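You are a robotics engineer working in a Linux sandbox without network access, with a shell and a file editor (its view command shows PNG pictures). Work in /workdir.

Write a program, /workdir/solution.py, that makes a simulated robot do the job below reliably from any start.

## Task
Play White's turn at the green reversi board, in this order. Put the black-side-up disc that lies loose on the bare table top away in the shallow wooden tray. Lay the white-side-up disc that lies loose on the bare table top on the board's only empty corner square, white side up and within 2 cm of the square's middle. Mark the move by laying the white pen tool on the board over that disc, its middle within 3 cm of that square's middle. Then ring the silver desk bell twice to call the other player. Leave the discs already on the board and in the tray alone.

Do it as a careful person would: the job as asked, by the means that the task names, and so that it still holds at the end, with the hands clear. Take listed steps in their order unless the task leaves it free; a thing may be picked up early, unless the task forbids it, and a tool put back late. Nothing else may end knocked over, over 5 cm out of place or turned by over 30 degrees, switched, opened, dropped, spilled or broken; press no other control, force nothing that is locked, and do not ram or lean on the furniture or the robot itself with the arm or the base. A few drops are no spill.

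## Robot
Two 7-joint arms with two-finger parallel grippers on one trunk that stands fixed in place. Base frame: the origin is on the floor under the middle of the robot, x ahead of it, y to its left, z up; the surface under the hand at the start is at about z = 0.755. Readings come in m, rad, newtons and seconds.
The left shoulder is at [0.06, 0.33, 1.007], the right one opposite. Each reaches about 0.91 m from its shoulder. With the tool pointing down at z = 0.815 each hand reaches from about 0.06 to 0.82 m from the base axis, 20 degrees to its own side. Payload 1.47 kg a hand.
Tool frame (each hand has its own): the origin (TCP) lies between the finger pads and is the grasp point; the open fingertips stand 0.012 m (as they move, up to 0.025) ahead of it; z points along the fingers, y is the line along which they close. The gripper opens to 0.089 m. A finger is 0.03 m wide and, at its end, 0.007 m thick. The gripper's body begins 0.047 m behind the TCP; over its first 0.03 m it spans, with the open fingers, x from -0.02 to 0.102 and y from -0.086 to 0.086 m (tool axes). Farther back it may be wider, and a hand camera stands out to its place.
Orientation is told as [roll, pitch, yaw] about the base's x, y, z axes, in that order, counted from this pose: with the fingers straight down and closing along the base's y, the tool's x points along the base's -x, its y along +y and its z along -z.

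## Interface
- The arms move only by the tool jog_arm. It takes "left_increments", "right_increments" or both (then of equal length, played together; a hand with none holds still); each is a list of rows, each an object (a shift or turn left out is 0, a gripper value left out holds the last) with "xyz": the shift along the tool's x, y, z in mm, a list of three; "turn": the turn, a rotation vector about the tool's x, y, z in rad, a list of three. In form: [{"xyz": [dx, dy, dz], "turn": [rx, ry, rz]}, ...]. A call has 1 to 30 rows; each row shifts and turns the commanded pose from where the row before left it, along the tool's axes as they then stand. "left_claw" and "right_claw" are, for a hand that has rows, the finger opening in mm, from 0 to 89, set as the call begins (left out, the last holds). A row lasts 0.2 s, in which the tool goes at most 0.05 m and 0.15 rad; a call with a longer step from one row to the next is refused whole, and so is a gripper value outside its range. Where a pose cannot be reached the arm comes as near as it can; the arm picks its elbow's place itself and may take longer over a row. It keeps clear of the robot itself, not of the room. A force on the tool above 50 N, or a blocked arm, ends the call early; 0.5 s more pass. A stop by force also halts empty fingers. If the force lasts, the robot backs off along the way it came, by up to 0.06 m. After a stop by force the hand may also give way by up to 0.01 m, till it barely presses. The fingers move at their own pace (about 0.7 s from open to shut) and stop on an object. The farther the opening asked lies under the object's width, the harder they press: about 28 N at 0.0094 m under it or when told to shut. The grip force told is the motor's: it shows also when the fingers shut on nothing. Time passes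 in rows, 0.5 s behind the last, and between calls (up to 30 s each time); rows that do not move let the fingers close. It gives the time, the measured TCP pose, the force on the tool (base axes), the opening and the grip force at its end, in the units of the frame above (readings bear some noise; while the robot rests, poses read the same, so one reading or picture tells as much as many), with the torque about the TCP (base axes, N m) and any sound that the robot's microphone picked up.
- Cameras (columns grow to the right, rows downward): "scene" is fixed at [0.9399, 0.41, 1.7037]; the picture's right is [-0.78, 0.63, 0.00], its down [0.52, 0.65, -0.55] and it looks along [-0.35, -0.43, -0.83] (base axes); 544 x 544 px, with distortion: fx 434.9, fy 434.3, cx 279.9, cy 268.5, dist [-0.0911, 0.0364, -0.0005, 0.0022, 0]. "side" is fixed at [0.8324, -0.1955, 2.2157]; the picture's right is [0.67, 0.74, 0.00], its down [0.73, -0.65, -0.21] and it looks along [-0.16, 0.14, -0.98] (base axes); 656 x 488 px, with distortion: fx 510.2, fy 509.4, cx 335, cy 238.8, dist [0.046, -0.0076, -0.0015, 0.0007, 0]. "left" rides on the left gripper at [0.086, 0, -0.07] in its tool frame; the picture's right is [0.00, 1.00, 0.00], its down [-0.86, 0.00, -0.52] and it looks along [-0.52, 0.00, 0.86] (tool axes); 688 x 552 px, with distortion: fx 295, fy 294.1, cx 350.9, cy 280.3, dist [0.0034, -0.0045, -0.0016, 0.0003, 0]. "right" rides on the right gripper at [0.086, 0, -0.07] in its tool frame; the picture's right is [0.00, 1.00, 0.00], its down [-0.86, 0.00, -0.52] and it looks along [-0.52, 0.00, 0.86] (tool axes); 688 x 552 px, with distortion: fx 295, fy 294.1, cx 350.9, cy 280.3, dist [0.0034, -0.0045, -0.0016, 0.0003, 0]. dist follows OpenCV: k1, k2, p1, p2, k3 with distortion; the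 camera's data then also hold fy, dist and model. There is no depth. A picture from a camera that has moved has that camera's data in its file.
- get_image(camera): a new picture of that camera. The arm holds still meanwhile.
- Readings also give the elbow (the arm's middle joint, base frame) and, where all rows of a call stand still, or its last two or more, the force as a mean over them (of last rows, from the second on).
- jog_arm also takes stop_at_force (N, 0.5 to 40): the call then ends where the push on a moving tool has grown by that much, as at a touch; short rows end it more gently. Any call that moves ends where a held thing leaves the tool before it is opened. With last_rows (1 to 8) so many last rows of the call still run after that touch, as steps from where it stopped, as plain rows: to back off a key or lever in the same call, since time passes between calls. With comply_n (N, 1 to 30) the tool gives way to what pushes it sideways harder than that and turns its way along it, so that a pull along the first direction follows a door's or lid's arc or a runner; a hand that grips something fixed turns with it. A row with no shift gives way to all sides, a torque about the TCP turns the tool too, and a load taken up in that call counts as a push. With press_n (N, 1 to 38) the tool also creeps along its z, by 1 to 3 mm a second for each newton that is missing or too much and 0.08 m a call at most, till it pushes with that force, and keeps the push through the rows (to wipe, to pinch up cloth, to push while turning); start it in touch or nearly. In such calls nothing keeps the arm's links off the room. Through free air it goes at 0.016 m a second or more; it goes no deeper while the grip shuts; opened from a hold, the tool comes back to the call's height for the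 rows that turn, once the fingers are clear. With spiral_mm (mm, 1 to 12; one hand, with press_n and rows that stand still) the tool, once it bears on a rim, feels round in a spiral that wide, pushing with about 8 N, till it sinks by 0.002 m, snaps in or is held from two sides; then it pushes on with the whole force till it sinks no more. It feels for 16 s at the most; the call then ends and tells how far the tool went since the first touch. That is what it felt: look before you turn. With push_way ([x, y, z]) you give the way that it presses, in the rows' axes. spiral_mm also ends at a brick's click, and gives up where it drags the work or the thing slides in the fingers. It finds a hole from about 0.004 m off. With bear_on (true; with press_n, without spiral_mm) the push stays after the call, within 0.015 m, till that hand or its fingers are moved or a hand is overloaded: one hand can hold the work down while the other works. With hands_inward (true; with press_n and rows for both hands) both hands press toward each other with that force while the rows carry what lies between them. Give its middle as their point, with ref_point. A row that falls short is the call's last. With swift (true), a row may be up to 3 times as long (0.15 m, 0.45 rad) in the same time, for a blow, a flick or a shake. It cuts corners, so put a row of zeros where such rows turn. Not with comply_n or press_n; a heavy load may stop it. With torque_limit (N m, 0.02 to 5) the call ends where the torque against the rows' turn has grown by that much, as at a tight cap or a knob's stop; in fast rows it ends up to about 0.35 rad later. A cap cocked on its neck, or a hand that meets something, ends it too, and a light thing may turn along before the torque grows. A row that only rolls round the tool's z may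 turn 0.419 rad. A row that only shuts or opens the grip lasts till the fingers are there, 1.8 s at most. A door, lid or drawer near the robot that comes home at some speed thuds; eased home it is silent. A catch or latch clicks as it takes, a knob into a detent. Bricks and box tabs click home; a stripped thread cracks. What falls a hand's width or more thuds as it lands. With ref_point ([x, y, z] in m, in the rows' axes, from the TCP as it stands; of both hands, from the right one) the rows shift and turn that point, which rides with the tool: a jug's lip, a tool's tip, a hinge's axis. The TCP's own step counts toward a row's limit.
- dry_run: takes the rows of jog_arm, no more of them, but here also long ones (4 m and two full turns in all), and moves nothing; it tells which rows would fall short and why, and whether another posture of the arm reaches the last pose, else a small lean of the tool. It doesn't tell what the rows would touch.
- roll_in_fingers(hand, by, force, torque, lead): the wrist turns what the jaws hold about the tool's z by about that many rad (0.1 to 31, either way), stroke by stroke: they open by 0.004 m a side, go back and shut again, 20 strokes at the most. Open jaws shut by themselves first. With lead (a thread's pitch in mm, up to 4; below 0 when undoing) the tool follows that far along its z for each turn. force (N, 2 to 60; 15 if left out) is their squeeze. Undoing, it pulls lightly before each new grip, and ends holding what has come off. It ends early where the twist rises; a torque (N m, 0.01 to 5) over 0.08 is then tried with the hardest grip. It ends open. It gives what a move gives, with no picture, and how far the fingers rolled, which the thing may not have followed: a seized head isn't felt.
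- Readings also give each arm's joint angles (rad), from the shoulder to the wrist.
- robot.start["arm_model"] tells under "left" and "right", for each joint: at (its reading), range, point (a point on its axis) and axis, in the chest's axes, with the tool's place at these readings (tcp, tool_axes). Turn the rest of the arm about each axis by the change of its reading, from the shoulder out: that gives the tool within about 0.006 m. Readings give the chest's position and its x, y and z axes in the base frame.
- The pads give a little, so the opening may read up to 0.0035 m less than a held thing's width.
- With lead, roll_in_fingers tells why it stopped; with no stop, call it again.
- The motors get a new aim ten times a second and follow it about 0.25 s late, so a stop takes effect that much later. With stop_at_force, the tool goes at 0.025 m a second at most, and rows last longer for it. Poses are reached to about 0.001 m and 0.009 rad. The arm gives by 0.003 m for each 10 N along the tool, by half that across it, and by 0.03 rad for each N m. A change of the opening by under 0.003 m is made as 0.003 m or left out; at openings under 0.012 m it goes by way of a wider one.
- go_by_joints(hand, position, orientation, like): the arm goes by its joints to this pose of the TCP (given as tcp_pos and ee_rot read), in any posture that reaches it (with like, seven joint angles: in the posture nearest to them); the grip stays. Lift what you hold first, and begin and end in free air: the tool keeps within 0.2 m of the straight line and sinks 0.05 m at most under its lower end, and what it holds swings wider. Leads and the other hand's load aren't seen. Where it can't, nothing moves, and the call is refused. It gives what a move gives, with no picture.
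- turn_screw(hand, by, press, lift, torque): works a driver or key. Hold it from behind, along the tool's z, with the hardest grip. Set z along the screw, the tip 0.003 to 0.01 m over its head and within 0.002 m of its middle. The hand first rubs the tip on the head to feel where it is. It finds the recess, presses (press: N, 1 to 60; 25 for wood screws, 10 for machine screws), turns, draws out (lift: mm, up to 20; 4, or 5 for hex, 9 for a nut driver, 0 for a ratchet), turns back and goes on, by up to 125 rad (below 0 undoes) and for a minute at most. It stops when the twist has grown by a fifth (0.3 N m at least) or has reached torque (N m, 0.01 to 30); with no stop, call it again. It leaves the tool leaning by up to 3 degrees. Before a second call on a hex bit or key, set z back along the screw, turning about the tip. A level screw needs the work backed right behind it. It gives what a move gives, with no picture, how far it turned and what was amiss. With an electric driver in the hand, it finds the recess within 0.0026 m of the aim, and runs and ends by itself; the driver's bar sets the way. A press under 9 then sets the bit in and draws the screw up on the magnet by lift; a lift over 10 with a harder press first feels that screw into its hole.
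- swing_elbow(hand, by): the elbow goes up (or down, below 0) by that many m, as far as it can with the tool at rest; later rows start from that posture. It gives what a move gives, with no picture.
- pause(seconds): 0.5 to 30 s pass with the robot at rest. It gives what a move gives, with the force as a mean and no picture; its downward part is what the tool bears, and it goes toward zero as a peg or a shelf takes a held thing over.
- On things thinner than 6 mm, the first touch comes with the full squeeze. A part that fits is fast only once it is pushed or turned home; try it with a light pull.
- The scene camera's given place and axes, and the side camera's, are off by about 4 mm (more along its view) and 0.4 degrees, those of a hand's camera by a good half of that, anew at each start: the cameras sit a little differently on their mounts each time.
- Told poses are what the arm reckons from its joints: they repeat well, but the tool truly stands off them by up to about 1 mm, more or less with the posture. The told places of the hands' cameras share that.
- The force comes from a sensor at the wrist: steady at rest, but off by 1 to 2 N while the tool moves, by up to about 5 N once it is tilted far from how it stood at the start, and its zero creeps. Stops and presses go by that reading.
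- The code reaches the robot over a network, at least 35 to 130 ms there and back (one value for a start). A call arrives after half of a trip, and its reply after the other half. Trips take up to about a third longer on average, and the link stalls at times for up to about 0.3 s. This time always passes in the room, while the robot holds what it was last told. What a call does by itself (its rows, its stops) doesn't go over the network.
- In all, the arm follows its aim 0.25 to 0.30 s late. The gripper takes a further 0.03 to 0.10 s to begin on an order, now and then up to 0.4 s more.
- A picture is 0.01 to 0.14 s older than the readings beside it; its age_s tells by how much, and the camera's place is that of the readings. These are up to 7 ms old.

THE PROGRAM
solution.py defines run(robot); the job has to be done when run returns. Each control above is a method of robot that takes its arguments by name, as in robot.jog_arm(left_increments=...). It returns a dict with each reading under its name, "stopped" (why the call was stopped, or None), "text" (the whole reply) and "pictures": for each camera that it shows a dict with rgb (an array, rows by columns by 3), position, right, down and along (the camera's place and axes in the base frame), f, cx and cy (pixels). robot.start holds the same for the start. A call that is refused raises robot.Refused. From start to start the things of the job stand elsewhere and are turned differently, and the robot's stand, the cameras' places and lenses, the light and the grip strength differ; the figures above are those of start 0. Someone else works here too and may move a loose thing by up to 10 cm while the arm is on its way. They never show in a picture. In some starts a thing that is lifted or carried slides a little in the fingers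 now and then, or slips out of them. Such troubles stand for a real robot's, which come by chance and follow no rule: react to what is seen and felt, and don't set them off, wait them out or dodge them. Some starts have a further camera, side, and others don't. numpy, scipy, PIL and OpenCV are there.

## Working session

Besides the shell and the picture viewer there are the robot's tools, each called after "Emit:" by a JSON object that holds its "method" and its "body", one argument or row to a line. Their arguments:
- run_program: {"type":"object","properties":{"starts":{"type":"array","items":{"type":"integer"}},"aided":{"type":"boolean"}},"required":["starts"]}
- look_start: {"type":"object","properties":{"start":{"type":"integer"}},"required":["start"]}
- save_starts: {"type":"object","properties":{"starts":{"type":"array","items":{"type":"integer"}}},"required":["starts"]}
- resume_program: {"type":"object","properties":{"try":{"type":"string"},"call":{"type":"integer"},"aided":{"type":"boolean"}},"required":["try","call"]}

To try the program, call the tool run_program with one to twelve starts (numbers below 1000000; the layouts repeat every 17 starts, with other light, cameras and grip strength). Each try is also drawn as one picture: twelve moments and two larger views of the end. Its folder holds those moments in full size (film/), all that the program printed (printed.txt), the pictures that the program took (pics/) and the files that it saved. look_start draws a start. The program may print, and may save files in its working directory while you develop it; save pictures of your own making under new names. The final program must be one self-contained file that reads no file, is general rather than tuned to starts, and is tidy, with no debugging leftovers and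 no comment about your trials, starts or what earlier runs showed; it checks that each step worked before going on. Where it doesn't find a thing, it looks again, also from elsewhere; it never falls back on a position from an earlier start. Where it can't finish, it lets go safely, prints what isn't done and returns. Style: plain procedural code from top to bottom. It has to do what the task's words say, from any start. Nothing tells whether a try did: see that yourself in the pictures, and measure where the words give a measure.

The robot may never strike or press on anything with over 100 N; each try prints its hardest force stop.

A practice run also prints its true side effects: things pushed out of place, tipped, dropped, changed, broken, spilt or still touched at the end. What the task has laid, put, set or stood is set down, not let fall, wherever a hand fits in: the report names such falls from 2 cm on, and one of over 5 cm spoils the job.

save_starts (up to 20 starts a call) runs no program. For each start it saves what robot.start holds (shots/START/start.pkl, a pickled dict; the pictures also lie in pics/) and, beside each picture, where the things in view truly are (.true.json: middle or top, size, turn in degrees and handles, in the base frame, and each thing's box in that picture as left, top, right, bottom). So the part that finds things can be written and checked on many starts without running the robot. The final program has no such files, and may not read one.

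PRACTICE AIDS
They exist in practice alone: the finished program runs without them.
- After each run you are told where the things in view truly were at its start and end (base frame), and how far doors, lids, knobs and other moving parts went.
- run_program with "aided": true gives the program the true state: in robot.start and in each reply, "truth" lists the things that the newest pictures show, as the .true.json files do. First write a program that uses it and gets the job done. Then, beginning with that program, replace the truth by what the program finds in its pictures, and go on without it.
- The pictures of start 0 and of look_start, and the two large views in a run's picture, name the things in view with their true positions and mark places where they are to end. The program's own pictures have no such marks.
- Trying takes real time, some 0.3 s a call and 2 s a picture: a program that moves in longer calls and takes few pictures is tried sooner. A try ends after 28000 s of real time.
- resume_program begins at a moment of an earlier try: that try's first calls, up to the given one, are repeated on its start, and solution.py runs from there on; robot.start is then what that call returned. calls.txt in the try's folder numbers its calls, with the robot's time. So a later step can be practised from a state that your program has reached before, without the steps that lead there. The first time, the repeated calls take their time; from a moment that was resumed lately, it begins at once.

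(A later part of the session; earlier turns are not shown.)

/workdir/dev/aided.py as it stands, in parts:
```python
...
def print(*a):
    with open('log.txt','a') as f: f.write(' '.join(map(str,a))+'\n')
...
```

Emit:
{"method": "run_program", "body": {
  "starts": [0],
  "aided": true
}}

```text
start 0: the program ran to its end; ended at 12 s after 12 calls; force stops 0; side effects: none; picture: runs/027_start0/film.png
truly, at the start (base frame, m): reversi disc middle [0.369, 0.165, 0.728], turned 121.0 degrees; disc tray top [0.545, 0.2, 0.729], turned -90.0 degrees; reversi disc middle [0.416, 0.051, 0.728], turned 37.0 degrees; board square a eight top [0.603, -0.053, 0.778], turned -90.0 degrees; pen tool middle [0.353, -0.011, 0.73], turned -90.0 degrees; reversi board middle [0.75, -0.2, 0.769], turned -90.0 degrees; bell plunger middle [0.74, 0.17, 0.783], slid to -0.0 (shut 0.0, open 0.005); reversi disc middle [0.602, -0.139, 0.781], turned 78.0 degrees; reversi disc middle [0.645, -0.093, 0.781], turned 179.0 degrees; reversi disc middle [0.643, -0.137, 0.781], turned -70.0 degrees; reversi disc middle [0.601, -0.178, 0.781], turned -171.0 degrees; reversi disc middle [0.644, -0.18, 0.781], turned 41.0 degrees; reversi disc middle [0.687, -0.136, 0.781], turned 142.0 degrees; reversi disc middle [0.604, -0.221, 0.781], turned -60.0 degrees; reversi disc middle [0.645, -0.219, 0.781], turned 115.0 degrees; reversi disc middle [0.691, -0.178, 0.781], turned -144.0 degrees
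truly, at the end (base frame, m): reversi disc middle [0.369, 0.165, 0.728], turned 121.0 degrees; disc tray top [0.545, 0.2, 0.729], turned -90.0 degrees; reversi disc middle [0.416, 0.051, 0.728], turned 37.0 degrees; board square a eight top [0.603, -0.053, 0.778], turned -90.0 degrees; pen tool middle [0.353, -0.011, 0.73], turned -90.0 degrees; reversi board middle [0.75, -0.2, 0.769], turned -90.0 degrees; bell plunger middle [0.74, 0.17, 0.783], slid to -0.0 (shut 0.0, open 0.005); reversi disc middle [0.602, -0.139, 0.781], turned 78.0 degrees; reversi disc middle [0.645, -0.093, 0.781], turned 179.0 degrees; reversi disc middle [0.643, -0.137, 0.781], turned -70.0 degrees; reversi disc middle [0.601, -0.178, 0.781], turned -171.0 degrees; reversi disc middle [0.644, -0.18, 0.781], turned 41.0 degrees; reversi disc middle [0.687, -0.136, 0.781], turned 142.0 degrees; reversi disc middle [0.604, -0.221, 0.781], turned -60.0 degrees; reversi disc middle [0.691, -0.178, 0.781], turned -144.0 degrees; reversi disc middle [0.645, -0.219, 0.781], turned 115.0 degrees
truly, parts that move: bell plunger slides from 0 (shut) to 5 (open) mm: -0 at the start, -0 to -0 on the way, -0 at the end
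0.0 True [0.5866, -0.1015, 0.8695] [0.0, 0.002, 0.0] [-0.166, 0.548, 0.689, 1.723, -0.4, 1.018, -2.475] [0.2501, -0.3282, 1.236] None
0.12 True [0.5871, -0.1019, 0.8705] [-0.002, 0.0, 0.118] [-0.182, 0.553, 0.71, 1.721, -0.415, 1.023, -2.587] [0.2509, -0.3299, 1.235] None
0.24 True [0.5876, -0.1022, 0.8697] [0.0, 0.0, 0.243] [-0.199, 0.564, 0.731, 1.719, -0.431, 1.026, -2.7] [0.253, -0.333, 1.2339] None
0.36 True [0.5875, -0.1017, 0.87] [-0.002, -0.002, 0.36] [-0.215, 0.571, 0.752, 1.719, -0.447, 1.03, -2.806] [0.2541, -0.3351, 1.233] None
0.48 True [0.5867, -0.1025, 0.8698] [-0.002, -0.002, 0.479] [-0.234, 0.576, 0.775, 1.724, -0.461, 1.031, -2.916] [0.254, -0.3379, 1.2322] None
0.6 True [0.5867, -0.1022, 0.8695] [-0.001, -0.002, 0.604] [-0.248, 0.586, 0.796, 1.723, -0.478, 1.037, -3.032] [0.2559, -0.341, 1.2309] None
0.72 True [0.5869, -0.1006, 0.8713] [0.0, -0.002, 0.719] [-0.372, 0.682, 0.983, 1.703, -0.627, 1.101, -3.058] [0.269, -0.3649, 1.216] None
0.84 True [0.5868, -0.1032, 0.8698] [0.002, 0.0, 0.838] [-0.497, 0.86, 1.213, 1.684, -0.852, 1.227, -3.06] [0.2887, -0.399, 1.184] None
0.96 True [0.5868, -0.1024, 0.87] [0.004, 0.0, 0.962] [-0.565, 1.134, 1.475, 1.653, -1.138, 1.45, -3.063] [0.314, -0.4291, 1.1261] None
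1.08 False [0.5869, -0.1014, 0.8699] [0.005, -0.003, 1.035] [-0.525, 1.555, 1.834, 1.634, -1.534, 1.827, -3.063] [0.3389, -0.4331, 1.0251] None
1.2 False [0.5872, -0.1021, 0.8698] [0.002, 0.0, 1.033] [-0.525, 1.552, 1.833, 1.632, -1.534, 1.831, -3.061] [0.3391, -0.4331, 1.026] None
```

```bash
cd /workdir; cp dev/main.py solution.py; awk 'length>120' solution.py | wc -l; grep -n -i "truth\|open(\|pickle\|debug\|trial\|TODO" solution.py; python - <<'E'
import ast,re
s=open('solution.py').read(); t=ast.parse(s)
names=[n.name for n in t.body if isinstance(n,ast.FunctionDef)]
for n in t.body:
    if isinstance(n,ast.Assign):
        names+= [x.id for tg in n.targets for x in ast.walk(tg) if isinstance(x,ast.Name)]
print('unused:',[n for n in names if len(re.findall(r'\b'+n+r'\b',s))<2])
E
sed -n 568,625p solution.py; sed -n 895,915p solution.py; md5sum solution.py
```

```text
0
unused: ['run']
        parts.append([(x, y, -0.046) for x in (-0.02, 0.028) for y in (-0.08, 0.08)])
        bodies += [pose[:3] + np.array(part) @ tool_axes(pose).T for part in parts]
    return bodies


def jog(job, hand, rows, opening=None, **limits):
    """Plays rows with one hand, and keeps the readings, the clicks heard and whether it is told to shut."""
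    if opening is not None:
        limits[hand + '_claw'] = 1000 * opening
        job['shut'][hand] = opening == 0
    job['now'] = job['robot'].jog_arm(**{hand + '_increments': rows}, **limits)
    job['clicks'] += str(job['now'].get('heard')).count('click')


def follow(job, hand, waypoints, step=0.04, **options):
    """Leads a hand along straight lines through poses; True if it got to the last."""
    path = [job['aim'][hand]]
    for waypoint in waypoints:
        way = waypoint - path[-1]
        count = np.ceil(max(np.linalg.norm(way[:3]) / step, np.abs(way[3:]).sum() / 0.135, 1))
        path += list(np.linspace(path[-1], waypoint, int(count) + 1)[1:])
    for first in range(1, len(path), 30):
        rows, pose = [], job['aim'][hand]
        for goal in path[first:first + 30]:
            axes = tool_axes(pose)
            rows.append({'xyz': (1000 * axes.T @ (goal - pose)[:3]).tolist(),
                         'turn': Rotation.from_matrix(axes.T @ tool_axes(goal)).as_rotvec().tolist()})
            pose = goal
        jog(job, hand, rows, **options)
        miss = wrapped(measured_pose(job, hand) - pose)
        arrived = not job['now']['stopped'] and np.linalg.norm(miss[:3]) < 0.003 and np.abs(miss[3:]).max() < 0.03
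        job['aim'][hand] = pose + (0.3 if arrived else 1.0) * miss
        if not arrived:
            return False
    return True


def move(job, hand, position, yaw=None, pitch=0.0, **options):
    yaw = job['aim'][hand][5] if yaw is None else yaw
    return follow(job, hand, [np.array([*position, 0.0, pitch, yaw])], **options)


def grip(job, hand, opening):
    jog(job, hand, [{}], opening)


def held_width(job, hand):
    """The width of what keeps the shut fingers apart, or 0."""
    width = job['now'][hand + '_width']
    return width if job['shut'][hand] and width > 0.004 else 0.0


def holds(job, hand, kind):
    return abs(held_width(job, hand) - WIDTHS[kind]) < 0.004


def bearing(hand, position):
    """Direction of a place from a shoulder."""
    position = job['aim'][hand][:3]
    if held_width(job, hand):
        feel_down(job, hand, position, ground(job, position[None])[0])
    width = held_width(job, hand)
    if width:
        grip(job, hand, min(width + RELEASE, WIDE_OPEN))
    return width > 0


def facing(job, hand, gap):
    """The pose of a hand that points at the other one, with its fingertips that far from the meeting place."""
    side = SIDES[hand]
    position = at_height(MEETING_PLACE, job['table'] + MEETING_HEIGHT)
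    position[1] += side * (fingertip(2 * DISC_RADIUS) + gap)
    return np.array([*position, side * np.pi / 2, side * np.pi / 4, unwound(job, hand, position, np.pi)])


def turn_over(job, giver, shift, point):
    """Passes a held disc to the other hand, which so has its other side up, and sets it down at a point."""
    taker, opening = other_hand(giver), 2 * (DISC_RADIUS + GRASP_GAP)
    poses = {hand: [facing(job, hand, gap) for gap in (0.12, -0.003)] for hand in SIDES}
3fa2af215933ec439d9d616bb8e64feb  solution.py
```

Emit:
{"method": "run_program", "body": {
  "starts": [1001,1002,1003,1004,1005,1006,1007,1008,1009,1010,1011,1012]
}}

```text
start 1001: the program ran to its end; ended at 221 s after 165 calls; force stops 0; side effects: none; picture: runs/028_start1001/film.png
truly, at the start (base frame, m): reversi disc middle [0.313, 0.09, 0.728], turned -119.0 degrees; disc tray top [0.545, 0.15, 0.729], turned -90.0 degrees; reversi disc middle [0.41, 0.001, 0.728], turned 116.0 degrees; board square a eight top [0.603, -0.103, 0.778], turned -90.0 degrees; pen tool middle [0.294, -0.071, 0.73], turned -90.0 degrees; reversi board middle [0.75, -0.25, 0.769], turned -90.0 degrees; bell plunger middle [0.74, 0.12, 0.783], slid to -0.0 (shut 0.0, open 0.005); reversi disc middle [0.602, -0.189, 0.781], turned 78.0 degrees; reversi disc middle [0.601, -0.228, 0.781], turned -171.0 degrees; reversi disc middle [0.604, -0.271, 0.781], turned -60.0 degrees; reversi disc middle [0.643, -0.187, 0.781], turned -70.0 degrees; reversi disc middle [0.645, -0.143, 0.781], turned 179.0 degrees; reversi disc middle [0.644, -0.23, 0.781], turned 41.0 degrees; reversi disc middle [0.601, -0.313, 0.781], turned -23.0 degrees; reversi disc middle [0.645, -0.269, 0.781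], turned 115.0 degrees; reversi disc middle [0.687, -0.186, 0.781], turned 142.0 degrees
truly, at the end (base frame, m): reversi disc middle [0.568, 0.15, 0.733], turned -119.0 degrees; disc tray top [0.545, 0.15, 0.729], turned -90.0 degrees; reversi disc middle [0.609, -0.102, 0.781], turned -160.0 degrees; board square a eight top [0.603, -0.103, 0.778], turned -90.0 degrees; pen tool middle [0.6, -0.097, 0.79], turned 0.0 degrees; reversi board middle [0.75, -0.25, 0.769], turned -90.0 degrees; bell plunger middle [0.741, 0.12, 0.783], slid to -0.0 (shut 0.0, open 0.005); hand gel cap middle [0.508, -0.63, 0.805], turned -70.0 degrees; hand gel bottle middle [0.508, -0.63, 0.764], turned -70.0 degrees; tablet middle [0.608, -0.657, 0.801], turned -118.0 degrees; reversi disc middle [0.605, -0.399, 0.781], turned 88.0 degrees; reversi disc middle [0.603, -0.354, 0.781], turned 51.0 degrees; tablet stand middle [0.608, -0.657, 0.775], turned -118.0 degrees; reversi disc middle [0.646, -0.4, 0.781], turned -77.0 degrees; reversi disc middle [0.601, -0.313, 0.781], turned -23.0 degrees; reversi disc middle [0.645, -0.357, 0.781], turned 14.0 degrees
truly, parts that move: bell plunger slides from 0 (shut) to 5 (open) mm: -0 at the start, -0 to 5 on the way, -0 at the end; zero key slides from 0 (shut) to 2 (open) mm: -0 at the start, -0 to -0 on the way, -0 at the end; count key slides from 0 (shut) to 3 (open) mm: -0 at the start, -0 to -0 on the way, -0 at the end
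White's turn is played.

start 1002: the program ran to its end; ended at 188 s after 129 calls; force stops 0; side effects: none; picture: runs/028_start1002/film.png
truly, at the start (base frame, m): reversi disc middle [0.358, 0.152, 0.728], turned -86.0 degrees; disc tray top [0.545, 0.2, 0.729], turned -90.0 degrees; reversi disc middle [0.387, 0.042, 0.728], turned 84.0 degrees; board square a eight top [0.603, -0.053, 0.778], turned -90.0 degrees; pen tool middle [0.34, 0.0, 0.73], turned -90.0 degrees; reversi board middle [0.75, -0.2, 0.769], turned -90.0 degrees; bell plunger middle [0.74, 0.17, 0.783], slid to -0.0 (shut 0.0, open 0.005); reversi disc middle [0.602, -0.139, 0.781], turned 78.0 degrees; reversi disc middle [0.601, -0.178, 0.781], turned -171.0 degrees; reversi disc middle [0.645, -0.093, 0.781], turned 179.0 degrees; reversi disc middle [0.643, -0.137, 0.781], turned -70.0 degrees; reversi disc middle [0.604, -0.221, 0.781], turned -60.0 degrees; reversi disc middle [0.644, -0.18, 0.781], turned 41.0 degrees; reversi disc middle [0.645, -0.219, 0.781], turned 115.0 degrees; reversi disc middle [0.687, -0.136, 0.781], turned 142.0 degrees; reversi disc middle [0.601, -0.263, 0.781], turned -23.0 degrees
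truly, at the end (base frame, m): reversi disc middle [0.567, 0.198, 0.733], turned -86.0 degrees; disc tray top [0.545, 0.2, 0.729], turned -90.0 degrees; reversi disc middle [0.608, -0.054, 0.781], turned 83.0 degrees; board square a eight top [0.603, -0.053, 0.778], turned -90.0 degrees; pen tool middle [0.596, -0.05, 0.79], turned 0.0 degrees; reversi board middle [0.75, -0.2, 0.769], turned -90.0 degrees; bell plunger middle [0.74, 0.17, 0.783], slid to -0.0 (shut 0.0, open 0.005); hand gel cap middle [0.508, -0.58, 0.805], turned -70.0 degrees; hand gel bottle middle [0.508, -0.58, 0.764], turned -70.0 degrees; tablet middle [0.608, -0.607, 0.801], turned -118.0 degrees; tablet stand middle [0.608, -0.607, 0.775], turned -118.0 degrees; reversi disc middle [0.605, -0.349, 0.781], turned 88.0 degrees; black clock key middle [0.352, -0.846, 0.779], slid to -0.0 (shut 0.0, open 0.004); reversi disc middle [0.603, -0.304, 0.781], turned 51.0 degrees; reversi disc middle [0.646, -0.35, 0.781], turned -77.0 degrees; reversi disc middle [0.601, -0.263, 0.781], turned -23.0 degrees
truly, parts that move: bell plunger slides from 0 (shut) to 5 (open) mm: -0 at the start, -0 to 4.9 on the way, -0 at the end; black clock key slides from 0 (shut) to 4 (open) mm: -0 at the start, -0 to -0 on the way, -0 at the end; zero key slides from 0 (shut) to 2 (open) mm: -0 at the start, -0 to -0 on the way, -0 at the end; count key slides from 0 (shut) to 3 (open) mm: -0 at the start, -0 to -0 on the way, -0 at the end; clock pause key slides from 0 (shut) to 2 (open) mm: -0 at the start, -0 to -0 on the way, -0 at the end
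White's turn is played.

start 1003: the program ran to its end; ended at 179 s after 111 calls; force stops 0; side effects: none; picture: runs/028_start1003/film.png
truly, at the start (base frame, m): reversi disc middle [0.369, 0.165, 0.728], turned 121.0 degrees; disc tray top [0.545, 0.2, 0.729], turned -90.0 degrees; reversi disc middle [0.416, 0.051, 0.728], turned 37.0 degrees; board square a eight top [0.603, -0.053, 0.778], turned -90.0 degrees; pen tool middle [0.353, -0.011, 0.73], turned -90.0 degrees; reversi board middle [0.75, -0.2, 0.769], turned -90.0 degrees; bell plunger middle [0.74, 0.17, 0.783], slid to -0.0 (shut 0.0, open 0.005); reversi disc middle [0.602, -0.139, 0.781], turned 78.0 degrees; reversi disc middle [0.645, -0.093, 0.781], turned 179.0 degrees; reversi disc middle [0.601, -0.178, 0.781], turned -171.0 degrees; reversi disc middle [0.643, -0.137, 0.781], turned -70.0 degrees; reversi disc middle [0.644, -0.18, 0.781], turned 41.0 degrees; reversi disc middle [0.604, -0.221, 0.781], turned -60.0 degrees; reversi disc middle [0.687, -0.136, 0.781], turned 142.0 degrees; reversi disc middle [0.645, -0.219, 0.781], turned 115.0 degrees; reversi disc middle [0.691, -0.178, 0.781], turned -144.0 degrees
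truly, at the end (base frame, m): reversi disc middle [0.568, 0.201, 0.733], turned 121.0 degrees; disc tray top [0.545, 0.2, 0.729], turned -90.0 degrees; reversi disc middle [0.609, -0.053, 0.781], turned 37.0 degrees; board square a eight top [0.603, -0.053, 0.778], turned -90.0 degrees; pen tool middle [0.597, -0.049, 0.79], turned 0.0 degrees; reversi board middle [0.75, -0.2, 0.769], turned -90.0 degrees; bell plunger middle [0.74, 0.17, 0.783], slid to -0.0 (shut 0.0, open 0.005); hand gel cap middle [0.508, -0.58, 0.805], turned -70.0 degrees; hand gel bottle middle [0.508, -0.58, 0.764], turned -70.0 degrees; tablet middle [0.608, -0.607, 0.801], turned -118.0 degrees; tablet stand middle [0.608, -0.607, 0.775], turned -118.0 degrees; reversi disc middle [0.605, -0.349, 0.781], turned 88.0 degrees; black clock key middle [0.352, -0.846, 0.779], slid to -0.0 (shut 0.0, open 0.004); reversi disc middle [0.603, -0.304, 0.781], turned 51.0 degrees; reversi disc middle [0.646, -0.35, 0.781], turned -77.0 degrees; reversi disc middle [0.601, -0.263, 0.781], turned -23.0 degrees
truly, parts that move: bell plunger slides from 0 (shut) to 5 (open) mm: -0 at the start, -0 to 4.8 on the way, -0 at the end; black clock key slides from 0 (shut) to 4 (open) mm: -0 at the start, -0 to -0 on the way, -0 at the end; zero key slides from 0 (shut) to 2 (open) mm: -0 at the start, -0 to -0 on the way, -0 at the end; count key slides from 0 (shut) to 3 (open) mm: -0 at the start, -0 to -0 on the way, -0 at the end
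White's turn is played.

start 1004: the program ran to its end; ended at 168 s after 115 calls; force stops 0; side effects: none; picture: runs/028_start1004/film.png
truly, at the start (base frame, m): reversi disc middle [0.371, 0.164, 0.728], turned 162.0 degrees; disc tray top [0.545, 0.2, 0.729], turned -90.0 degrees; reversi disc middle [0.395, 0.056, 0.728], turned 80.0 degrees; board square a eight top [0.603, -0.053, 0.778], turned -90.0 degrees; pen tool middle [0.333, -0.013, 0.73], turned -90.0 degrees; reversi board middle [0.75, -0.2, 0.769], turned -90.0 degrees; bell plunger middle [0.74, 0.17, 0.783], slid to -0.0 (shut 0.0, open 0.005); reversi disc middle [0.601, -0.178, 0.781], turned -171.0 degrees; reversi disc middle [0.604, -0.221, 0.781], turned -60.0 degrees; reversi disc middle [0.644, -0.18, 0.781], turned 41.0 degrees; reversi disc middle [0.602, -0.139, 0.781], turned 78.0 degrees; reversi disc middle [0.645, -0.219, 0.781], turned 115.0 degrees; reversi disc middle [0.601, -0.263, 0.781], turned -23.0 degrees; reversi disc middle [0.643, -0.137, 0.781], turned -70.0 degrees; reversi disc middle [0.647, -0.261, 0.781], turned -134.0 degrees; reversi disc middle [0.687, -0.222, 0.781], turned -33.0 degrees
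truly, at the end (base frame, m): reversi disc middle [0.567, 0.201, 0.733], turned 162.0 degrees; disc tray top [0.545, 0.2, 0.729], turned -90.0 degrees; reversi disc middle [0.609, -0.053, 0.781], turned 80.0 degrees; board square a eight top [0.603, -0.053, 0.778], turned -90.0 degrees; pen tool middle [0.598, -0.048, 0.79], turned 0.0 degrees; reversi board middle [0.75, -0.2, 0.769], turned -90.0 degrees; bell plunger middle [0.74, 0.17, 0.783], slid to -0.0 (shut 0.0, open 0.005); hand gel cap middle [0.508, -0.58, 0.805], turned -70.0 degrees; hand gel bottle middle [0.508, -0.58, 0.764], turned -70.0 degrees; tablet middle [0.608, -0.607, 0.801], turned -118.0 degrees; tablet stand middle [0.608, -0.607, 0.775], turned -118.0 degrees; reversi disc middle [0.605, -0.349, 0.781], turned 88.0 degrees; black clock key middle [0.352, -0.846, 0.779], slid to -0.0 (shut 0.0, open 0.004); reversi disc middle [0.603, -0.304, 0.781], turned 51.0 degrees; reversi disc middle [0.646, -0.35, 0.781], turned -77.0 degrees; reversi disc middle [0.601, -0.263, 0.781], turned -23.0 degrees
truly, parts that move: bell plunger slides from 0 (shut) to 5 (open) mm: -0 at the start, -0 to 4.7 on the way, -0 at the end; black clock key slides from 0 (shut) to 4 (open) mm: -0 at the start, -0 to -0 on the way, -0 at the end; zero key slides from 0 (shut) to 2 (open) mm: -0 at the start, -0 to -0 on the way, -0 at the end; count key slides from 0 (shut) to 3 (open) mm: -0 at the start, -0 to -0 on the way, -0 at the end
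White's turn is played.

start 1005: the program ran to its end; ended at 222 s after 159 calls; force stops 0; side effects: none; picture: runs/028_start1005/film.png
truly, at the start (base frame, m): reversi disc middle [0.349, 0.104, 0.728], turned -145.0 degrees; disc tray top [0.545, 0.2, 0.729], turned -90.0 degrees; reversi disc middle [0.39, 0.05, 0.728], turned -90.0 degrees; board square a eight top [0.603, -0.053, 0.778], turned -90.0 degrees; pen tool middle [0.315, -0.026, 0.73], turned -90.0 degrees; reversi board middle [0.75, -0.2, 0.769], turned -90.0 degrees; bell plunger middle [0.74, 0.17, 0.783], slid to -0.0 (shut 0.0, open 0.005); reversi disc middle [0.529, 0.2, 0.733], turned -40.0 degrees; reversi disc middle [0.563, 0.25, 0.733], turned -90.0 degrees; disc tray middle [0.545, 0.2, 0.733], turned -90.0 degrees; reversi disc middle [0.602, -0.139, 0.781], turned 78.0 degrees; reversi disc middle [0.601, -0.178, 0.781], turned -171.0 degrees; reversi disc middle [0.604, -0.221, 0.781], turned -60.0 degrees; reversi disc middle [0.562, 0.15, 0.733], turned 10.0 degrees; reversi disc middle [0.601, -0.263, 0.781], turned -23.0 degrees; reversi disc middle [0.643, -0.137, 0.781], turned -70.0 degrees
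truly, at the end (base frame, m): reversi disc middle [0.568, 0.199, 0.733], turned -143.0 degrees; disc tray top [0.545, 0.2, 0.729], turned -90.0 degrees; reversi disc middle [0.61, -0.054, 0.781], turned -90.0 degrees; board square a eight top [0.603, -0.053, 0.778], turned -90.0 degrees; pen tool middle [0.599, -0.049, 0.79], turned 0.0 degrees; reversi board middle [0.75, -0.2, 0.769], turned -90.0 degrees; bell plunger middle [0.74, 0.17, 0.783], slid to -0.0 (shut 0.0, open 0.005); hand gel cap middle [0.508, -0.58, 0.805], turned -70.0 degrees; hand gel bottle middle [0.508, -0.58, 0.764], turned -70.0 degrees; tablet middle [0.608, -0.607, 0.801], turned -118.0 degrees; tablet stand middle [0.608, -0.607, 0.775], turned -118.0 degrees; reversi disc middle [0.605, -0.349, 0.781], turned 88.0 degrees; black clock key middle [0.352, -0.846, 0.779], slid to -0.0 (shut 0.0, open 0.004); reversi disc middle [0.603, -0.304, 0.781], turned 51.0 degrees; reversi disc middle [0.646, -0.35, 0.781], turned -77.0 degrees; reversi disc middle [0.601, -0.263, 0.781], turned -23.0 degrees
truly, parts that move: bell plunger slides from 0 (shut) to 5 (open) mm: -0 at the start, -0 to 4.8 on the way, -0 at the end; black clock key slides from 0 (shut) to 4 (open) mm: -0 at the start, -0 to -0 on the way, -0 at the end; zero key slides from 0 (shut) to 2 (open) mm: -0 at the start, -0 to -0 on the way, -0 at the end; count key slides from 0 (shut) to 3 (open) mm: -0 at the start, -0 to -0 on the way, -0 at the end
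White's turn is played.

start 1006: the program ran to its end; ended at 200 s after 142 calls; force stops 0; side effects: none; picture: runs/028_start1006/film.png
truly, at the start (base frame, m): reversi disc middle [0.312, 0.094, 0.728], turned 158.0 degrees; disc tray top [0.545, 0.15, 0.729], turned -90.0 degrees; reversi disc middle [0.39, 0.0, 0.728], turned -90.0 degrees; board square a eight top [0.603, -0.103, 0.778], turned -90.0 degrees; pen tool middle [0.294, -0.071, 0.73], turned -90.0 degrees; reversi board middle [0.75, -0.25, 0.769], turned -90.0 degrees; bell plunger middle [0.74, 0.12, 0.783], slid to -0.0 (shut 0.0, open 0.005); reversi disc middle [0.602, -0.189, 0.781], turned 78.0 degrees; reversi disc middle [0.601, -0.228, 0.781], turned -171.0 degrees; reversi disc middle [0.643, -0.187, 0.781], turned -70.0 degrees; reversi disc middle [0.644, -0.23, 0.781], turned 41.0 degrees; reversi disc middle [0.604, -0.271, 0.781], turned -60.0 degrees; reversi disc middle [0.645, -0.143, 0.781], turned 179.0 degrees; reversi disc middle [0.645, -0.269, 0.781], turned 115.0 degrees; reversi disc middle [0.687, -0.186, 0.781], turned 142.0 degrees; reversi disc middle [0.601, -0.313, 0.781], turned -23.0 degrees
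truly, at the end (base frame, m): reversi disc middle [0.566, 0.148, 0.733], turned 158.0 degrees; disc tray top [0.545, 0.15, 0.729], turned -90.0 degrees; reversi disc middle [0.611, -0.101, 0.781], turned -90.0 degrees; board square a eight top [0.603, -0.103, 0.778], turned -90.0 degrees; pen tool middle [0.598, -0.096, 0.79], turned 8.0 degrees; reversi board middle [0.75, -0.25, 0.769], turned -90.0 degrees; bell plunger middle [0.741, 0.12, 0.783], slid to -0.0 (shut 0.0, open 0.005); hand gel cap middle [0.508, -0.63, 0.805], turned -70.0 degrees; hand gel bottle middle [0.508, -0.63, 0.764], turned -70.0 degrees; tablet middle [0.608, -0.657, 0.801], turned -118.0 degrees; reversi disc middle [0.605, -0.399, 0.781], turned 88.0 degrees; reversi disc middle [0.603, -0.354, 0.781], turned 51.0 degrees; tablet stand middle [0.608, -0.657, 0.775], turned -118.0 degrees; reversi disc middle [0.646, -0.4, 0.781], turned -77.0 degrees; reversi disc middle [0.601, -0.313, 0.781], turned -23.0 degrees; reversi disc middle [0.645, -0.357, 0.781], turned 14.0 degrees
truly, parts that move: bell plunger slides from 0 (shut) to 5 (open) mm: -0 at the start, -0 to 4.7 on the way, -0 at the end; zero key slides from 0 (shut) to 2 (open) mm: -0 at the start, -0 to -0 on the way, -0 at the end; count key slides from 0 (shut) to 3 (open) mm: -0 at the start, -0 to -0 on the way, -0 at the end
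White's turn is played.

start 1007: the program ran to its end; ended at 183 s after 121 calls; force stops 0; side effects: none; picture: runs/028_start1007/film.png
truly, at the start (base frame, m): reversi disc middle [0.371, 0.109, 0.728], turned -50.0 degrees; disc tray top [0.595, 0.15, 0.729], turned -90.0 degrees; reversi disc middle [0.464, 0.026, 0.728], turned 43.0 degrees; board square a eight top [0.653, -0.103, 0.778], turned -90.0 degrees; pen tool middle [0.344, -0.071, 0.73], turned -90.0 degrees; reversi board middle [0.8, -0.25, 0.769], turned -90.0 degrees; bell plunger middle [0.79, 0.12, 0.783], slid to -0.0 (shut 0.0, open 0.005); reversi disc middle [0.652, -0.189, 0.781], turned 78.0 degrees; reversi disc middle [0.651, -0.228, 0.781], turned -171.0 degrees; reversi disc middle [0.654, -0.271, 0.781], turned -60.0 degrees; reversi disc middle [0.695, -0.143, 0.781], turned 179.0 degrees; reversi disc middle [0.693, -0.187, 0.781], turned -70.0 degrees; reversi disc middle [0.694, -0.23, 0.781], turned 41.0 degrees; reversi disc middle [0.651, -0.313, 0.781], turned -23.0 degrees; reversi disc middle [0.695, -0.269, 0.781], turned 115.0 degrees; reversi disc middle [0.737, -0.186, 0.781], turned 142.0 degrees
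truly, at the end (base frame, m): reversi disc middle [0.617, 0.152, 0.733], turned -51.0 degrees; disc tray top [0.595, 0.15, 0.729], turned -90.0 degrees; reversi disc middle [0.66, -0.104, 0.781], turned 43.0 degrees; board square a eight top [0.653, -0.103, 0.778], turned -90.0 degrees; pen tool middle [0.649, -0.097, 0.79], turned 0.0 degrees; reversi board middle [0.8, -0.25, 0.769], turned -90.0 degrees; bell plunger middle [0.791, 0.12, 0.783], slid to -0.0 (shut 0.0, open 0.005); hand gel cap middle [0.558, -0.63, 0.805], turned -70.0 degrees; hand gel bottle middle [0.558, -0.63, 0.764], turned -70.0 degrees; tablet middle [0.658, -0.657, 0.801], turned -118.0 degrees; reversi disc middle [0.655, -0.399, 0.781], turned 88.0 degrees; reversi disc middle [0.653, -0.354, 0.781], turned 51.0 degrees; tablet stand middle [0.658, -0.657, 0.775], turned -118.0 degrees; reversi disc middle [0.651, -0.313, 0.781], turned -23.0 degrees; reversi disc middle [0.696, -0.4, 0.781], turned -77.0 degrees; black clock key middle [0.402, -0.896, 0.779], slid to -0.0 (shut 0.0, open 0.004)
truly, parts that move: bell plunger slides from 0 (shut) to 5 (open) mm: -0 at the start, -0 to 5 on the way, -0 at the end; black clock key slides from 0 (shut) to 4 (open) mm: -0 at the start, -0 to -0 on the way, -0 at the end; zero key slides from 0 (shut) to 2 (open) mm: -0 at the start, -0 to -0 on the way, -0 at the end; count key slides from 0 (shut) to 3 (open) mm: -0 at the start, -0 to -0 on the way, -0 at the end
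White's turn is played.

start 1008: the program ran to its end; ended at 183 s after 127 calls; force stops 0; side effects: none; picture: runs/028_start1008/film.png
truly, at the start (base frame, m): reversi disc middle [0.448, 0.172, 0.728], turned -108.0 degrees; disc tray top [0.595, 0.2, 0.729], turned -90.0 degrees; reversi disc middle [0.443, 0.027, 0.728], turned -19.0 degrees; board square a eight top [0.653, -0.053, 0.778], turned -90.0 degrees; pen tool middle [0.372, -0.011, 0.73], turned -90.0 degrees; reversi board middle [0.8, -0.2, 0.769], turned -90.0 degrees; bell plunger middle [0.79, 0.17, 0.783], slid to -0.0 (shut 0.0, open 0.005); reversi disc middle [0.579, 0.2, 0.733], turned -40.0 degrees; disc tray middle [0.595, 0.2, 0.733], turned -90.0 degrees; reversi disc middle [0.613, 0.25, 0.733], turned -90.0 degrees; reversi disc middle [0.612, 0.15, 0.733], turned 10.0 degrees; reversi disc middle [0.652, -0.139, 0.781], turned 78.0 degrees; reversi disc middle [0.651, -0.178, 0.781], turned -171.0 degrees; reversi disc middle [0.654, -0.221, 0.781], turned -60.0 degrees; reversi disc middle [0.651, -0.263, 0.781], turned -23.0 degrees; reversi disc middle [0.693, -0.137, 0.781], turned -70.0 degrees
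truly, at the end (base frame, m): reversi disc middle [0.618, 0.199, 0.733], turned -108.0 degrees; disc tray top [0.595, 0.2, 0.729], turned -90.0 degrees; reversi disc middle [0.66, -0.053, 0.781], turned -20.0 degrees; board square a eight top [0.653, -0.053, 0.778], turned -90.0 degrees; pen tool middle [0.648, -0.049, 0.79], turned 0.0 degrees; reversi board middle [0.8, -0.2, 0.769], turned -90.0 degrees; bell plunger middle [0.791, 0.169, 0.783], slid to -0.0 (shut 0.0, open 0.005); hand gel cap middle [0.558, -0.58, 0.805], turned -70.0 degrees; hand gel bottle middle [0.558, -0.58, 0.764], turned -70.0 degrees; tablet middle [0.658, -0.607, 0.801], turned -118.0 degrees; black clock key middle [0.402, -0.846, 0.779], slid to -0.0 (shut 0.0, open 0.004); tablet stand middle [0.658, -0.607, 0.775], turned -118.0 degrees; reversi disc middle [0.655, -0.349, 0.781], turned 88.0 degrees; reversi disc middle [0.653, -0.304, 0.781], turned 51.0 degrees; reversi disc middle [0.696, -0.35, 0.781], turned -77.0 degrees; reversi disc middle [0.651, -0.263, 0.781], turned -23.0 degrees
truly, parts that move: bell plunger slides from 0 (shut) to 5 (open) mm: -0 at the start, -0 to 4.8 on the way, -0 at the end; black clock key slides from 0 (shut) to 4 (open) mm: -0 at the start, -0 to -0 on the way, -0 at the end; zero key slides from 0 (shut) to 2 (open) mm: -0 at the start, -0 to -0 on the way, -0 at the end; count key slides from 0 (shut) to 3 (open) mm: -0 at the start, -0 to -0 on the way, -0 at the end
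White's turn is played.

start 1009: the program ran to its end; ended at 180 s after 121 calls; force stops 0; side effects: none; picture: runs/028_start1009/film.png
truly, at the start (base frame, m): reversi disc middle [0.377, 0.124, 0.728], turned 132.0 degrees; disc tray top [0.595, 0.15, 0.729], turned -90.0 degrees; reversi disc middle [0.44, 0.0, 0.728], turned -90.0 degrees; board square a eight top [0.653, -0.103, 0.778], turned -90.0 degrees; pen tool middle [0.323, -0.063, 0.73], turned -90.0 degrees; reversi board middle [0.8, -0.25, 0.769], turned -90.0 degrees; bell plunger middle [0.79, 0.12, 0.783], slid to -0.0 (shut 0.0, open 0.005); reversi disc middle [0.652, -0.189, 0.781], turned 78.0 degrees; reversi disc middle [0.651, -0.228, 0.781], turned -171.0 degrees; reversi disc middle [0.654, -0.271, 0.781], turned -60.0 degrees; reversi disc middle [0.579, 0.15, 0.733], turned -40.0 degrees; reversi disc middle [0.651, -0.313, 0.781], turned -23.0 degrees; reversi disc middle [0.693, -0.187, 0.781], turned -70.0 degrees; reversi disc middle [0.695, -0.143, 0.781], turned 179.0 degrees; reversi disc middle [0.694, -0.23, 0.781], turned 41.0 degrees; disc tray middle [0.595, 0.15, 0.733], turned -90.0 degrees
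truly, at the end (base frame, m): reversi disc middle [0.618, 0.151, 0.733], turned 132.0 degrees; disc tray top [0.595, 0.15, 0.729], turned -90.0 degrees; reversi disc middle [0.659, -0.104, 0.781], turned -90.0 degrees; board square a eight top [0.653, -0.103, 0.778], turned -90.0 degrees; pen tool middle [0.648, -0.098, 0.79], turned 0.0 degrees; reversi board middle [0.8, -0.25, 0.769], turned -90.0 degrees; bell plunger middle [0.791, 0.12, 0.783], slid to -0.0 (shut 0.0, open 0.005); hand gel cap middle [0.558, -0.63, 0.805], turned -70.0 degrees; hand gel bottle middle [0.558, -0.63, 0.764], turned -70.0 degrees; tablet middle [0.658, -0.657, 0.801], turned -118.0 degrees; reversi disc middle [0.655, -0.399, 0.781], turned 88.0 degrees; reversi disc middle [0.653, -0.354, 0.781], turned 51.0 degrees; tablet stand middle [0.658, -0.657, 0.775], turned -118.0 degrees; reversi disc middle [0.651, -0.313, 0.781], turned -23.0 degrees; reversi disc middle [0.696, -0.4, 0.781], turned -77.0 degrees; reversi disc middle [0.695, -0.357, 0.781], turned 14.0 degrees
truly, parts that move: bell plunger slides from 0 (shut) to 5 (open) mm: -0 at the start, -0 to 4.8 on the way, -0 at the end; zero key slides from 0 (shut) to 2 (open) mm: -0 at the start, -0 to -0 on the way, -0 at the end; count key slides from 0 (shut) to 3 (open) mm: -0 at the start, -0 to -0 on the way, -0 at the end
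White's turn is played.

start 1010: the program ran to its end; ended at 171 s after 115 calls; force stops 0; side effects: none; picture: runs/028_start1010/film.png
truly, at the start (base frame, m): reversi disc middle [0.39, 0.11, 0.728], turned -90.0 degrees; disc tray top [0.545, 0.15, 0.729], turned -90.0 degrees; reversi disc middle [0.425, 0.032, 0.728], turned -82.0 degrees; board square a eight top [0.603, -0.103, 0.778], turned -90.0 degrees; pen tool middle [0.353, -0.051, 0.73], turned -90.0 degrees; reversi board middle [0.75, -0.25, 0.769], turned -90.0 degrees; bell plunger middle [0.74, 0.12, 0.783], slid to -0.0 (shut 0.0, open 0.005); reversi disc middle [0.601, -0.228, 0.781], turned -171.0 degrees; reversi disc middle [0.604, -0.271, 0.781], turned -60.0 degrees; reversi disc middle [0.602, -0.189, 0.781], turned 78.0 degrees; reversi disc middle [0.644, -0.23, 0.781], turned 41.0 degrees; reversi disc middle [0.645, -0.269, 0.781], turned 115.0 degrees; reversi disc middle [0.643, -0.187, 0.781], turned -70.0 degrees; reversi disc middle [0.601, -0.313, 0.781], turned -23.0 degrees; reversi disc middle [0.647, -0.311, 0.781], turned -134.0 degrees; reversi disc middle [0.645, -0.143, 0.781], turned 179.0 degrees
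truly, at the end (base frame, m): reversi disc middle [0.567, 0.152, 0.733], turned -90.0 degrees; disc tray top [0.545, 0.15, 0.729], turned -90.0 degrees; reversi disc middle [0.609, -0.104, 0.781], turned -82.0 degrees; board square a eight top [0.603, -0.103, 0.778], turned -90.0 degrees; pen tool middle [0.599, -0.1, 0.79], turned 0.0 degrees; reversi board middle [0.75, -0.25, 0.769], turned -90.0 degrees; bell plunger middle [0.74, 0.12, 0.783], slid to -0.0 (shut 0.0, open 0.005); hand gel cap middle [0.508, -0.63, 0.805], turned -70.0 degrees; hand gel bottle middle [0.508, -0.63, 0.764], turned -70.0 degrees; tablet middle [0.608, -0.657, 0.801], turned -118.0 degrees; reversi disc middle [0.605, -0.399, 0.781], turned 88.0 degrees; reversi disc middle [0.603, -0.354, 0.781], turned 51.0 degrees; tablet stand middle [0.608, -0.657, 0.775], turned -118.0 degrees; reversi disc middle [0.646, -0.4, 0.781], turned -77.0 degrees; reversi disc middle [0.601, -0.313, 0.781], turned -23.0 degrees; reversi disc middle [0.645, -0.357, 0.781], turned 14.0 degrees
truly, parts that move: bell plunger slides from 0 (shut) to 5 (open) mm: -0 at the start, -0 to 4.8 on the way, -0 at the end; zero key slides from 0 (shut) to 2 (open) mm: -0 at the start, -0 to -0 on the way, -0 at the end; count key slides from 0 (shut) to 3 (open) mm: -0 at the start, -0 to -0 on the way, -0 at the end
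White's turn is played.

start 1011: the program ran to its end; ended at 196 s after 134 calls; force stops 0; side effects: none; picture: runs/028_start1011/film.png
truly, at the start (base frame, m): reversi disc middle [0.353, 0.021, 0.728], turned -146.0 degrees; disc tray top [0.545, 0.1, 0.729], turned -90.0 degrees; reversi disc middle [0.415, -0.051, 0.728], turned -136.0 degrees; board square a eight top [0.603, -0.153, 0.778], turned -90.0 degrees; pen tool middle [0.338, -0.113, 0.73], turned -90.0 degrees; reversi board middle [0.75, -0.3, 0.769], turned -90.0 degrees; bell plunger middle [0.74, 0.07, 0.783], slid to -0.0 (shut 0.0, open 0.005); reversi disc middle [0.601, -0.278, 0.781], turned -171.0 degrees; reversi disc middle [0.604, -0.321, 0.781], turned -60.0 degrees; reversi disc middle [0.602, -0.239, 0.781], turned 78.0 degrees; reversi disc middle [0.601, -0.363, 0.781], turned -23.0 degrees; reversi disc middle [0.644, -0.28, 0.781], turned 41.0 degrees; reversi disc middle [0.645, -0.319, 0.781], turned 115.0 degrees; reversi disc middle [0.603, -0.404, 0.781], turned 51.0 degrees; reversi disc middle [0.643, -0.237, 0.781], turned -70.0 degrees; reversi disc middle [0.647, -0.361, 0.781], turned -134.0 degrees
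truly, at the end (base frame, m): reversi disc middle [0.569, 0.099, 0.733], turned -145.0 degrees; disc tray top [0.545, 0.1, 0.729], turned -90.0 degrees; reversi disc middle [0.609, -0.152, 0.781], turned -135.0 degrees; board square a eight top [0.603, -0.153, 0.778], turned -90.0 degrees; pen tool middle [0.596, -0.149, 0.79], turned 0.0 degrees; reversi board middle [0.75, -0.3, 0.769], turned -90.0 degrees; bell plunger middle [0.741, 0.069, 0.783], slid to -0.0 (shut 0.0, open 0.005); hand gel cap middle [0.508, -0.68, 0.805], turned -70.0 degrees; hand gel bottle middle [0.508, -0.68, 0.764], turned -70.0 degrees; reversi disc middle [0.605, -0.449, 0.781], turned 88.0 degrees; reversi disc middle [0.603, -0.404, 0.781], turned 51.0 degrees; reversi disc middle [0.601, -0.363, 0.781], turned -23.0 degrees; reversi disc middle [0.646, -0.45, 0.781], turned -77.0 degrees; tablet middle [0.608, -0.707, 0.801], turned -118.0 degrees; reversi disc middle [0.645, -0.407, 0.781], turned 14.0 degrees; reversi disc middle [0.604, -0.321, 0.781], turned -60.0 degrees
truly, parts that move: bell plunger slides from 0 (shut) to 5 (open) mm: -0 at the start, -0 to 4.9 on the way, -0 at the end; zero key slides from 0 (shut) to 2 (open) mm: -0 at the start, -0 to -0 on the way, -0 at the end; count key slides from 0 (shut) to 3 (open) mm: -0 at the start, -0 to -0 on the way, -0 at the end
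White's turn is played.

start 1012: the program ran to its end; ended at 185 s after 134 calls; force stops 0; side effects: none; picture: runs/028_start1012/film.png
truly, at the start (base frame, m): reversi disc middle [0.328, 0.127, 0.728], turned 163.0 degrees; disc tray top [0.545, 0.15, 0.729], turned -90.0 degrees; reversi disc middle [0.406, 0.021, 0.728], turned 176.0 degrees; board square a eight top [0.603, -0.103, 0.778], turned -90.0 degrees; pen tool middle [0.257, -0.073, 0.73], turned -90.0 degrees; reversi board middle [0.75, -0.25, 0.769], turned -90.0 degrees; bell plunger middle [0.74, 0.12, 0.783], slid to -0.0 (shut 0.0, open 0.005); reversi disc middle [0.563, 0.2, 0.733], turned -90.0 degrees; reversi disc middle [0.529, 0.15, 0.733], turned -40.0 degrees; disc tray middle [0.545, 0.15, 0.733], turned -90.0 degrees; reversi disc middle [0.602, -0.189, 0.781], turned 78.0 degrees; reversi disc middle [0.562, 0.1, 0.733], turned 10.0 degrees; reversi disc middle [0.601, -0.228, 0.781], turned -171.0 degrees; reversi disc middle [0.645, -0.143, 0.781], turned 179.0 degrees; reversi disc middle [0.643, -0.186, 0.781], turned -70.0 degrees; reversi disc middle [0.604, -0.27, 0.781], turned -60.0 degrees
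truly, at the end (base frame, m): reversi disc middle [0.568, 0.152, 0.733], turned 163.0 degrees; disc tray top [0.545, 0.15, 0.729], turned -90.0 degrees; reversi disc middle [0.609, -0.104, 0.781], turned 167.0 degrees; board square a eight top [0.603, -0.103, 0.778], turned -90.0 degrees; pen tool middle [0.6, -0.099, 0.79], turned 0.0 degrees; reversi board middle [0.75, -0.25, 0.769], turned -90.0 degrees; bell plunger middle [0.74, 0.12, 0.783], slid to -0.0 (shut 0.0, open 0.005); hand gel cap middle [0.508, -0.63, 0.805], turned -70.0 degrees; hand gel bottle middle [0.508, -0.63, 0.764], turned -70.0 degrees; tablet middle [0.608, -0.656, 0.801], turned -118.0 degrees; reversi disc middle [0.605, -0.399, 0.781], turned 88.0 degrees; reversi disc middle [0.604, -0.354, 0.781], turned 51.0 degrees; tablet stand middle [0.609, -0.657, 0.775], turned -118.0 degrees; reversi disc middle [0.646, -0.399, 0.781], turned -77.0 degrees; reversi disc middle [0.601, -0.313, 0.781], turned -23.0 degrees; reversi disc middle [0.645, -0.357, 0.781], turned 14.0 degrees
truly, parts that move: bell plunger slides from 0 (shut) to 5 (open) mm: -0 at the start, -0 to 4.7 on the way, -0 at the end; zero key slides from 0 (shut) to 2 (open) mm: -0 at the start, -0 to -0 on the way, -0 at the end; count key slides from 0 (shut) to 3 (open) mm: -0 at the start, -0 to -0 on the way, -0 at the end
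White's turn is played.
```

```bash
cd /workdir; ls runs/028_start1001 runs/028_start1001/film; head -c 1500 runs/028_start1001/calls.txt; echo; for s in $(seq 1001 1012); do echo "== $s $(grep -c -i click runs/028_start$s/calls.txt) clicks; $(ls runs/028_start$s/pics/*.png | wc -l) pics; side: $(ls runs/028_start$s/pics | grep -c side)"; grep -i "left the tool\|thud" runs/028_start$s/calls.txt | cut -c1-220; done
```

```text
runs/028_start1001:
calls.txt
film
film.png
pics
printed.txt
solution.py

runs/028_start1001/film:
00_0s.png
01_19s.png
02_33s.png
03_53s.png
04_73s.png
05_85s.png
06_104s.png
07_118s.png
08_141s.png
09_168s.png
10_189s.png
11_221s.png
1 2.9 s jog_arm
2 5.7 s jog_arm
3 5.8 s get_image
4 11.0 s jog_arm
5 14.6 s jog_arm
6 14.7 s get_image
7 15.5 s jog_arm
8 15.6 s get_image
9 19.3 s jog_arm
10 19.3 s get_image
11 20.2 s jog_arm
12 20.2 s get_image
13 24.1 s jog_arm
14 27.3 s jog_arm
15 27.4 s get_image
16 28.3 s jog_arm
17 28.4 s get_image
18 32.6 s jog_arm
19 36.2 s jog_arm
20 36.2 s get_image
21 37.9 s jog_arm
22 38.0 s get_image
23 40.3 s jog_arm
24 40.4 s get_image
25 41.2 s jog_arm
26 41.3 s get_image
27 46.8 s jog_arm
28 46.9 s get_image
29 47.8 s jog_arm
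30 47.9 s get_image
31 53.4 s jog_arm
32 53.4 s get_image
33 54.3 s jog_arm
34 54.4 s get_image
35 57.1 s jog_arm
36 57.2 s get_image
37 58.1 s jog_arm
38 58.2 s get_image
39 60.8 s jog_arm
40 60.8 s get_image
41 61.7 s jog_arm
42 61.8 s get_image
43 63.5 s jog_arm
44 63.5 s get_image
45 66.8 s jog_arm
46 66.8 s get_image
47 67.7 s jog_arm
48 68.9 s jog_arm
49 69.7 s jog_arm
50 73.3 s jog_arm
51 76.2 s jog_arm
52 77.2 s jog_arm
53 78.8 s jog_arm
54 80.3 s jog_arm
55 80.4 s get_image
56 81.3 s jog_arm
57 81.3 s get_image
58 84.8 s jog_arm
59 88.8 s jog_arm
60 88.9 s get_image
61 89.8 s jog_arm
62 89.8 s get_image
63 91.6 s jog_arm
64 91.7 s get_image
65 97.2 s jog_arm
66 97.2 s get_image
67 98.1 s jog_arm
68 98.2 s get_image
69 103.6 s jog_arm
70 103.7 s get_image
71 105.6 s jog_arm
72 105.6 s get_image
73 107.9 s jog_arm
74 107.9 s get_image
75 108.8 s jog_arm
76 108.9 s get_image
77 111.3 s jog_arm
78 111.4 s get_image
79 114.7 s jog_arm
80 114.7 s ge
== 1001 0 clicks; 63 pics; side: 2
== 1002 0 clicks; 51 pics; side: 2
== 1003 0 clicks; 42 pics; side: 2
== 1004 0 clicks; 44 pics; side: 2
== 1005 0 clicks; 60 pics; side: 2
== 1006 0 clicks; 53 pics; side: 2
== 1007 0 clicks; 47 pics; side: 2
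== 1008 0 clicks; 50 pics; side: 2
== 1009 0 clicks; 47 pics; side: 2
== 1010 0 clicks; 44 pics; side: 2
== 1011 0 clicks; 52 pics; side: 2
== 1012 0 clicks; 53 pics; side: 2
```

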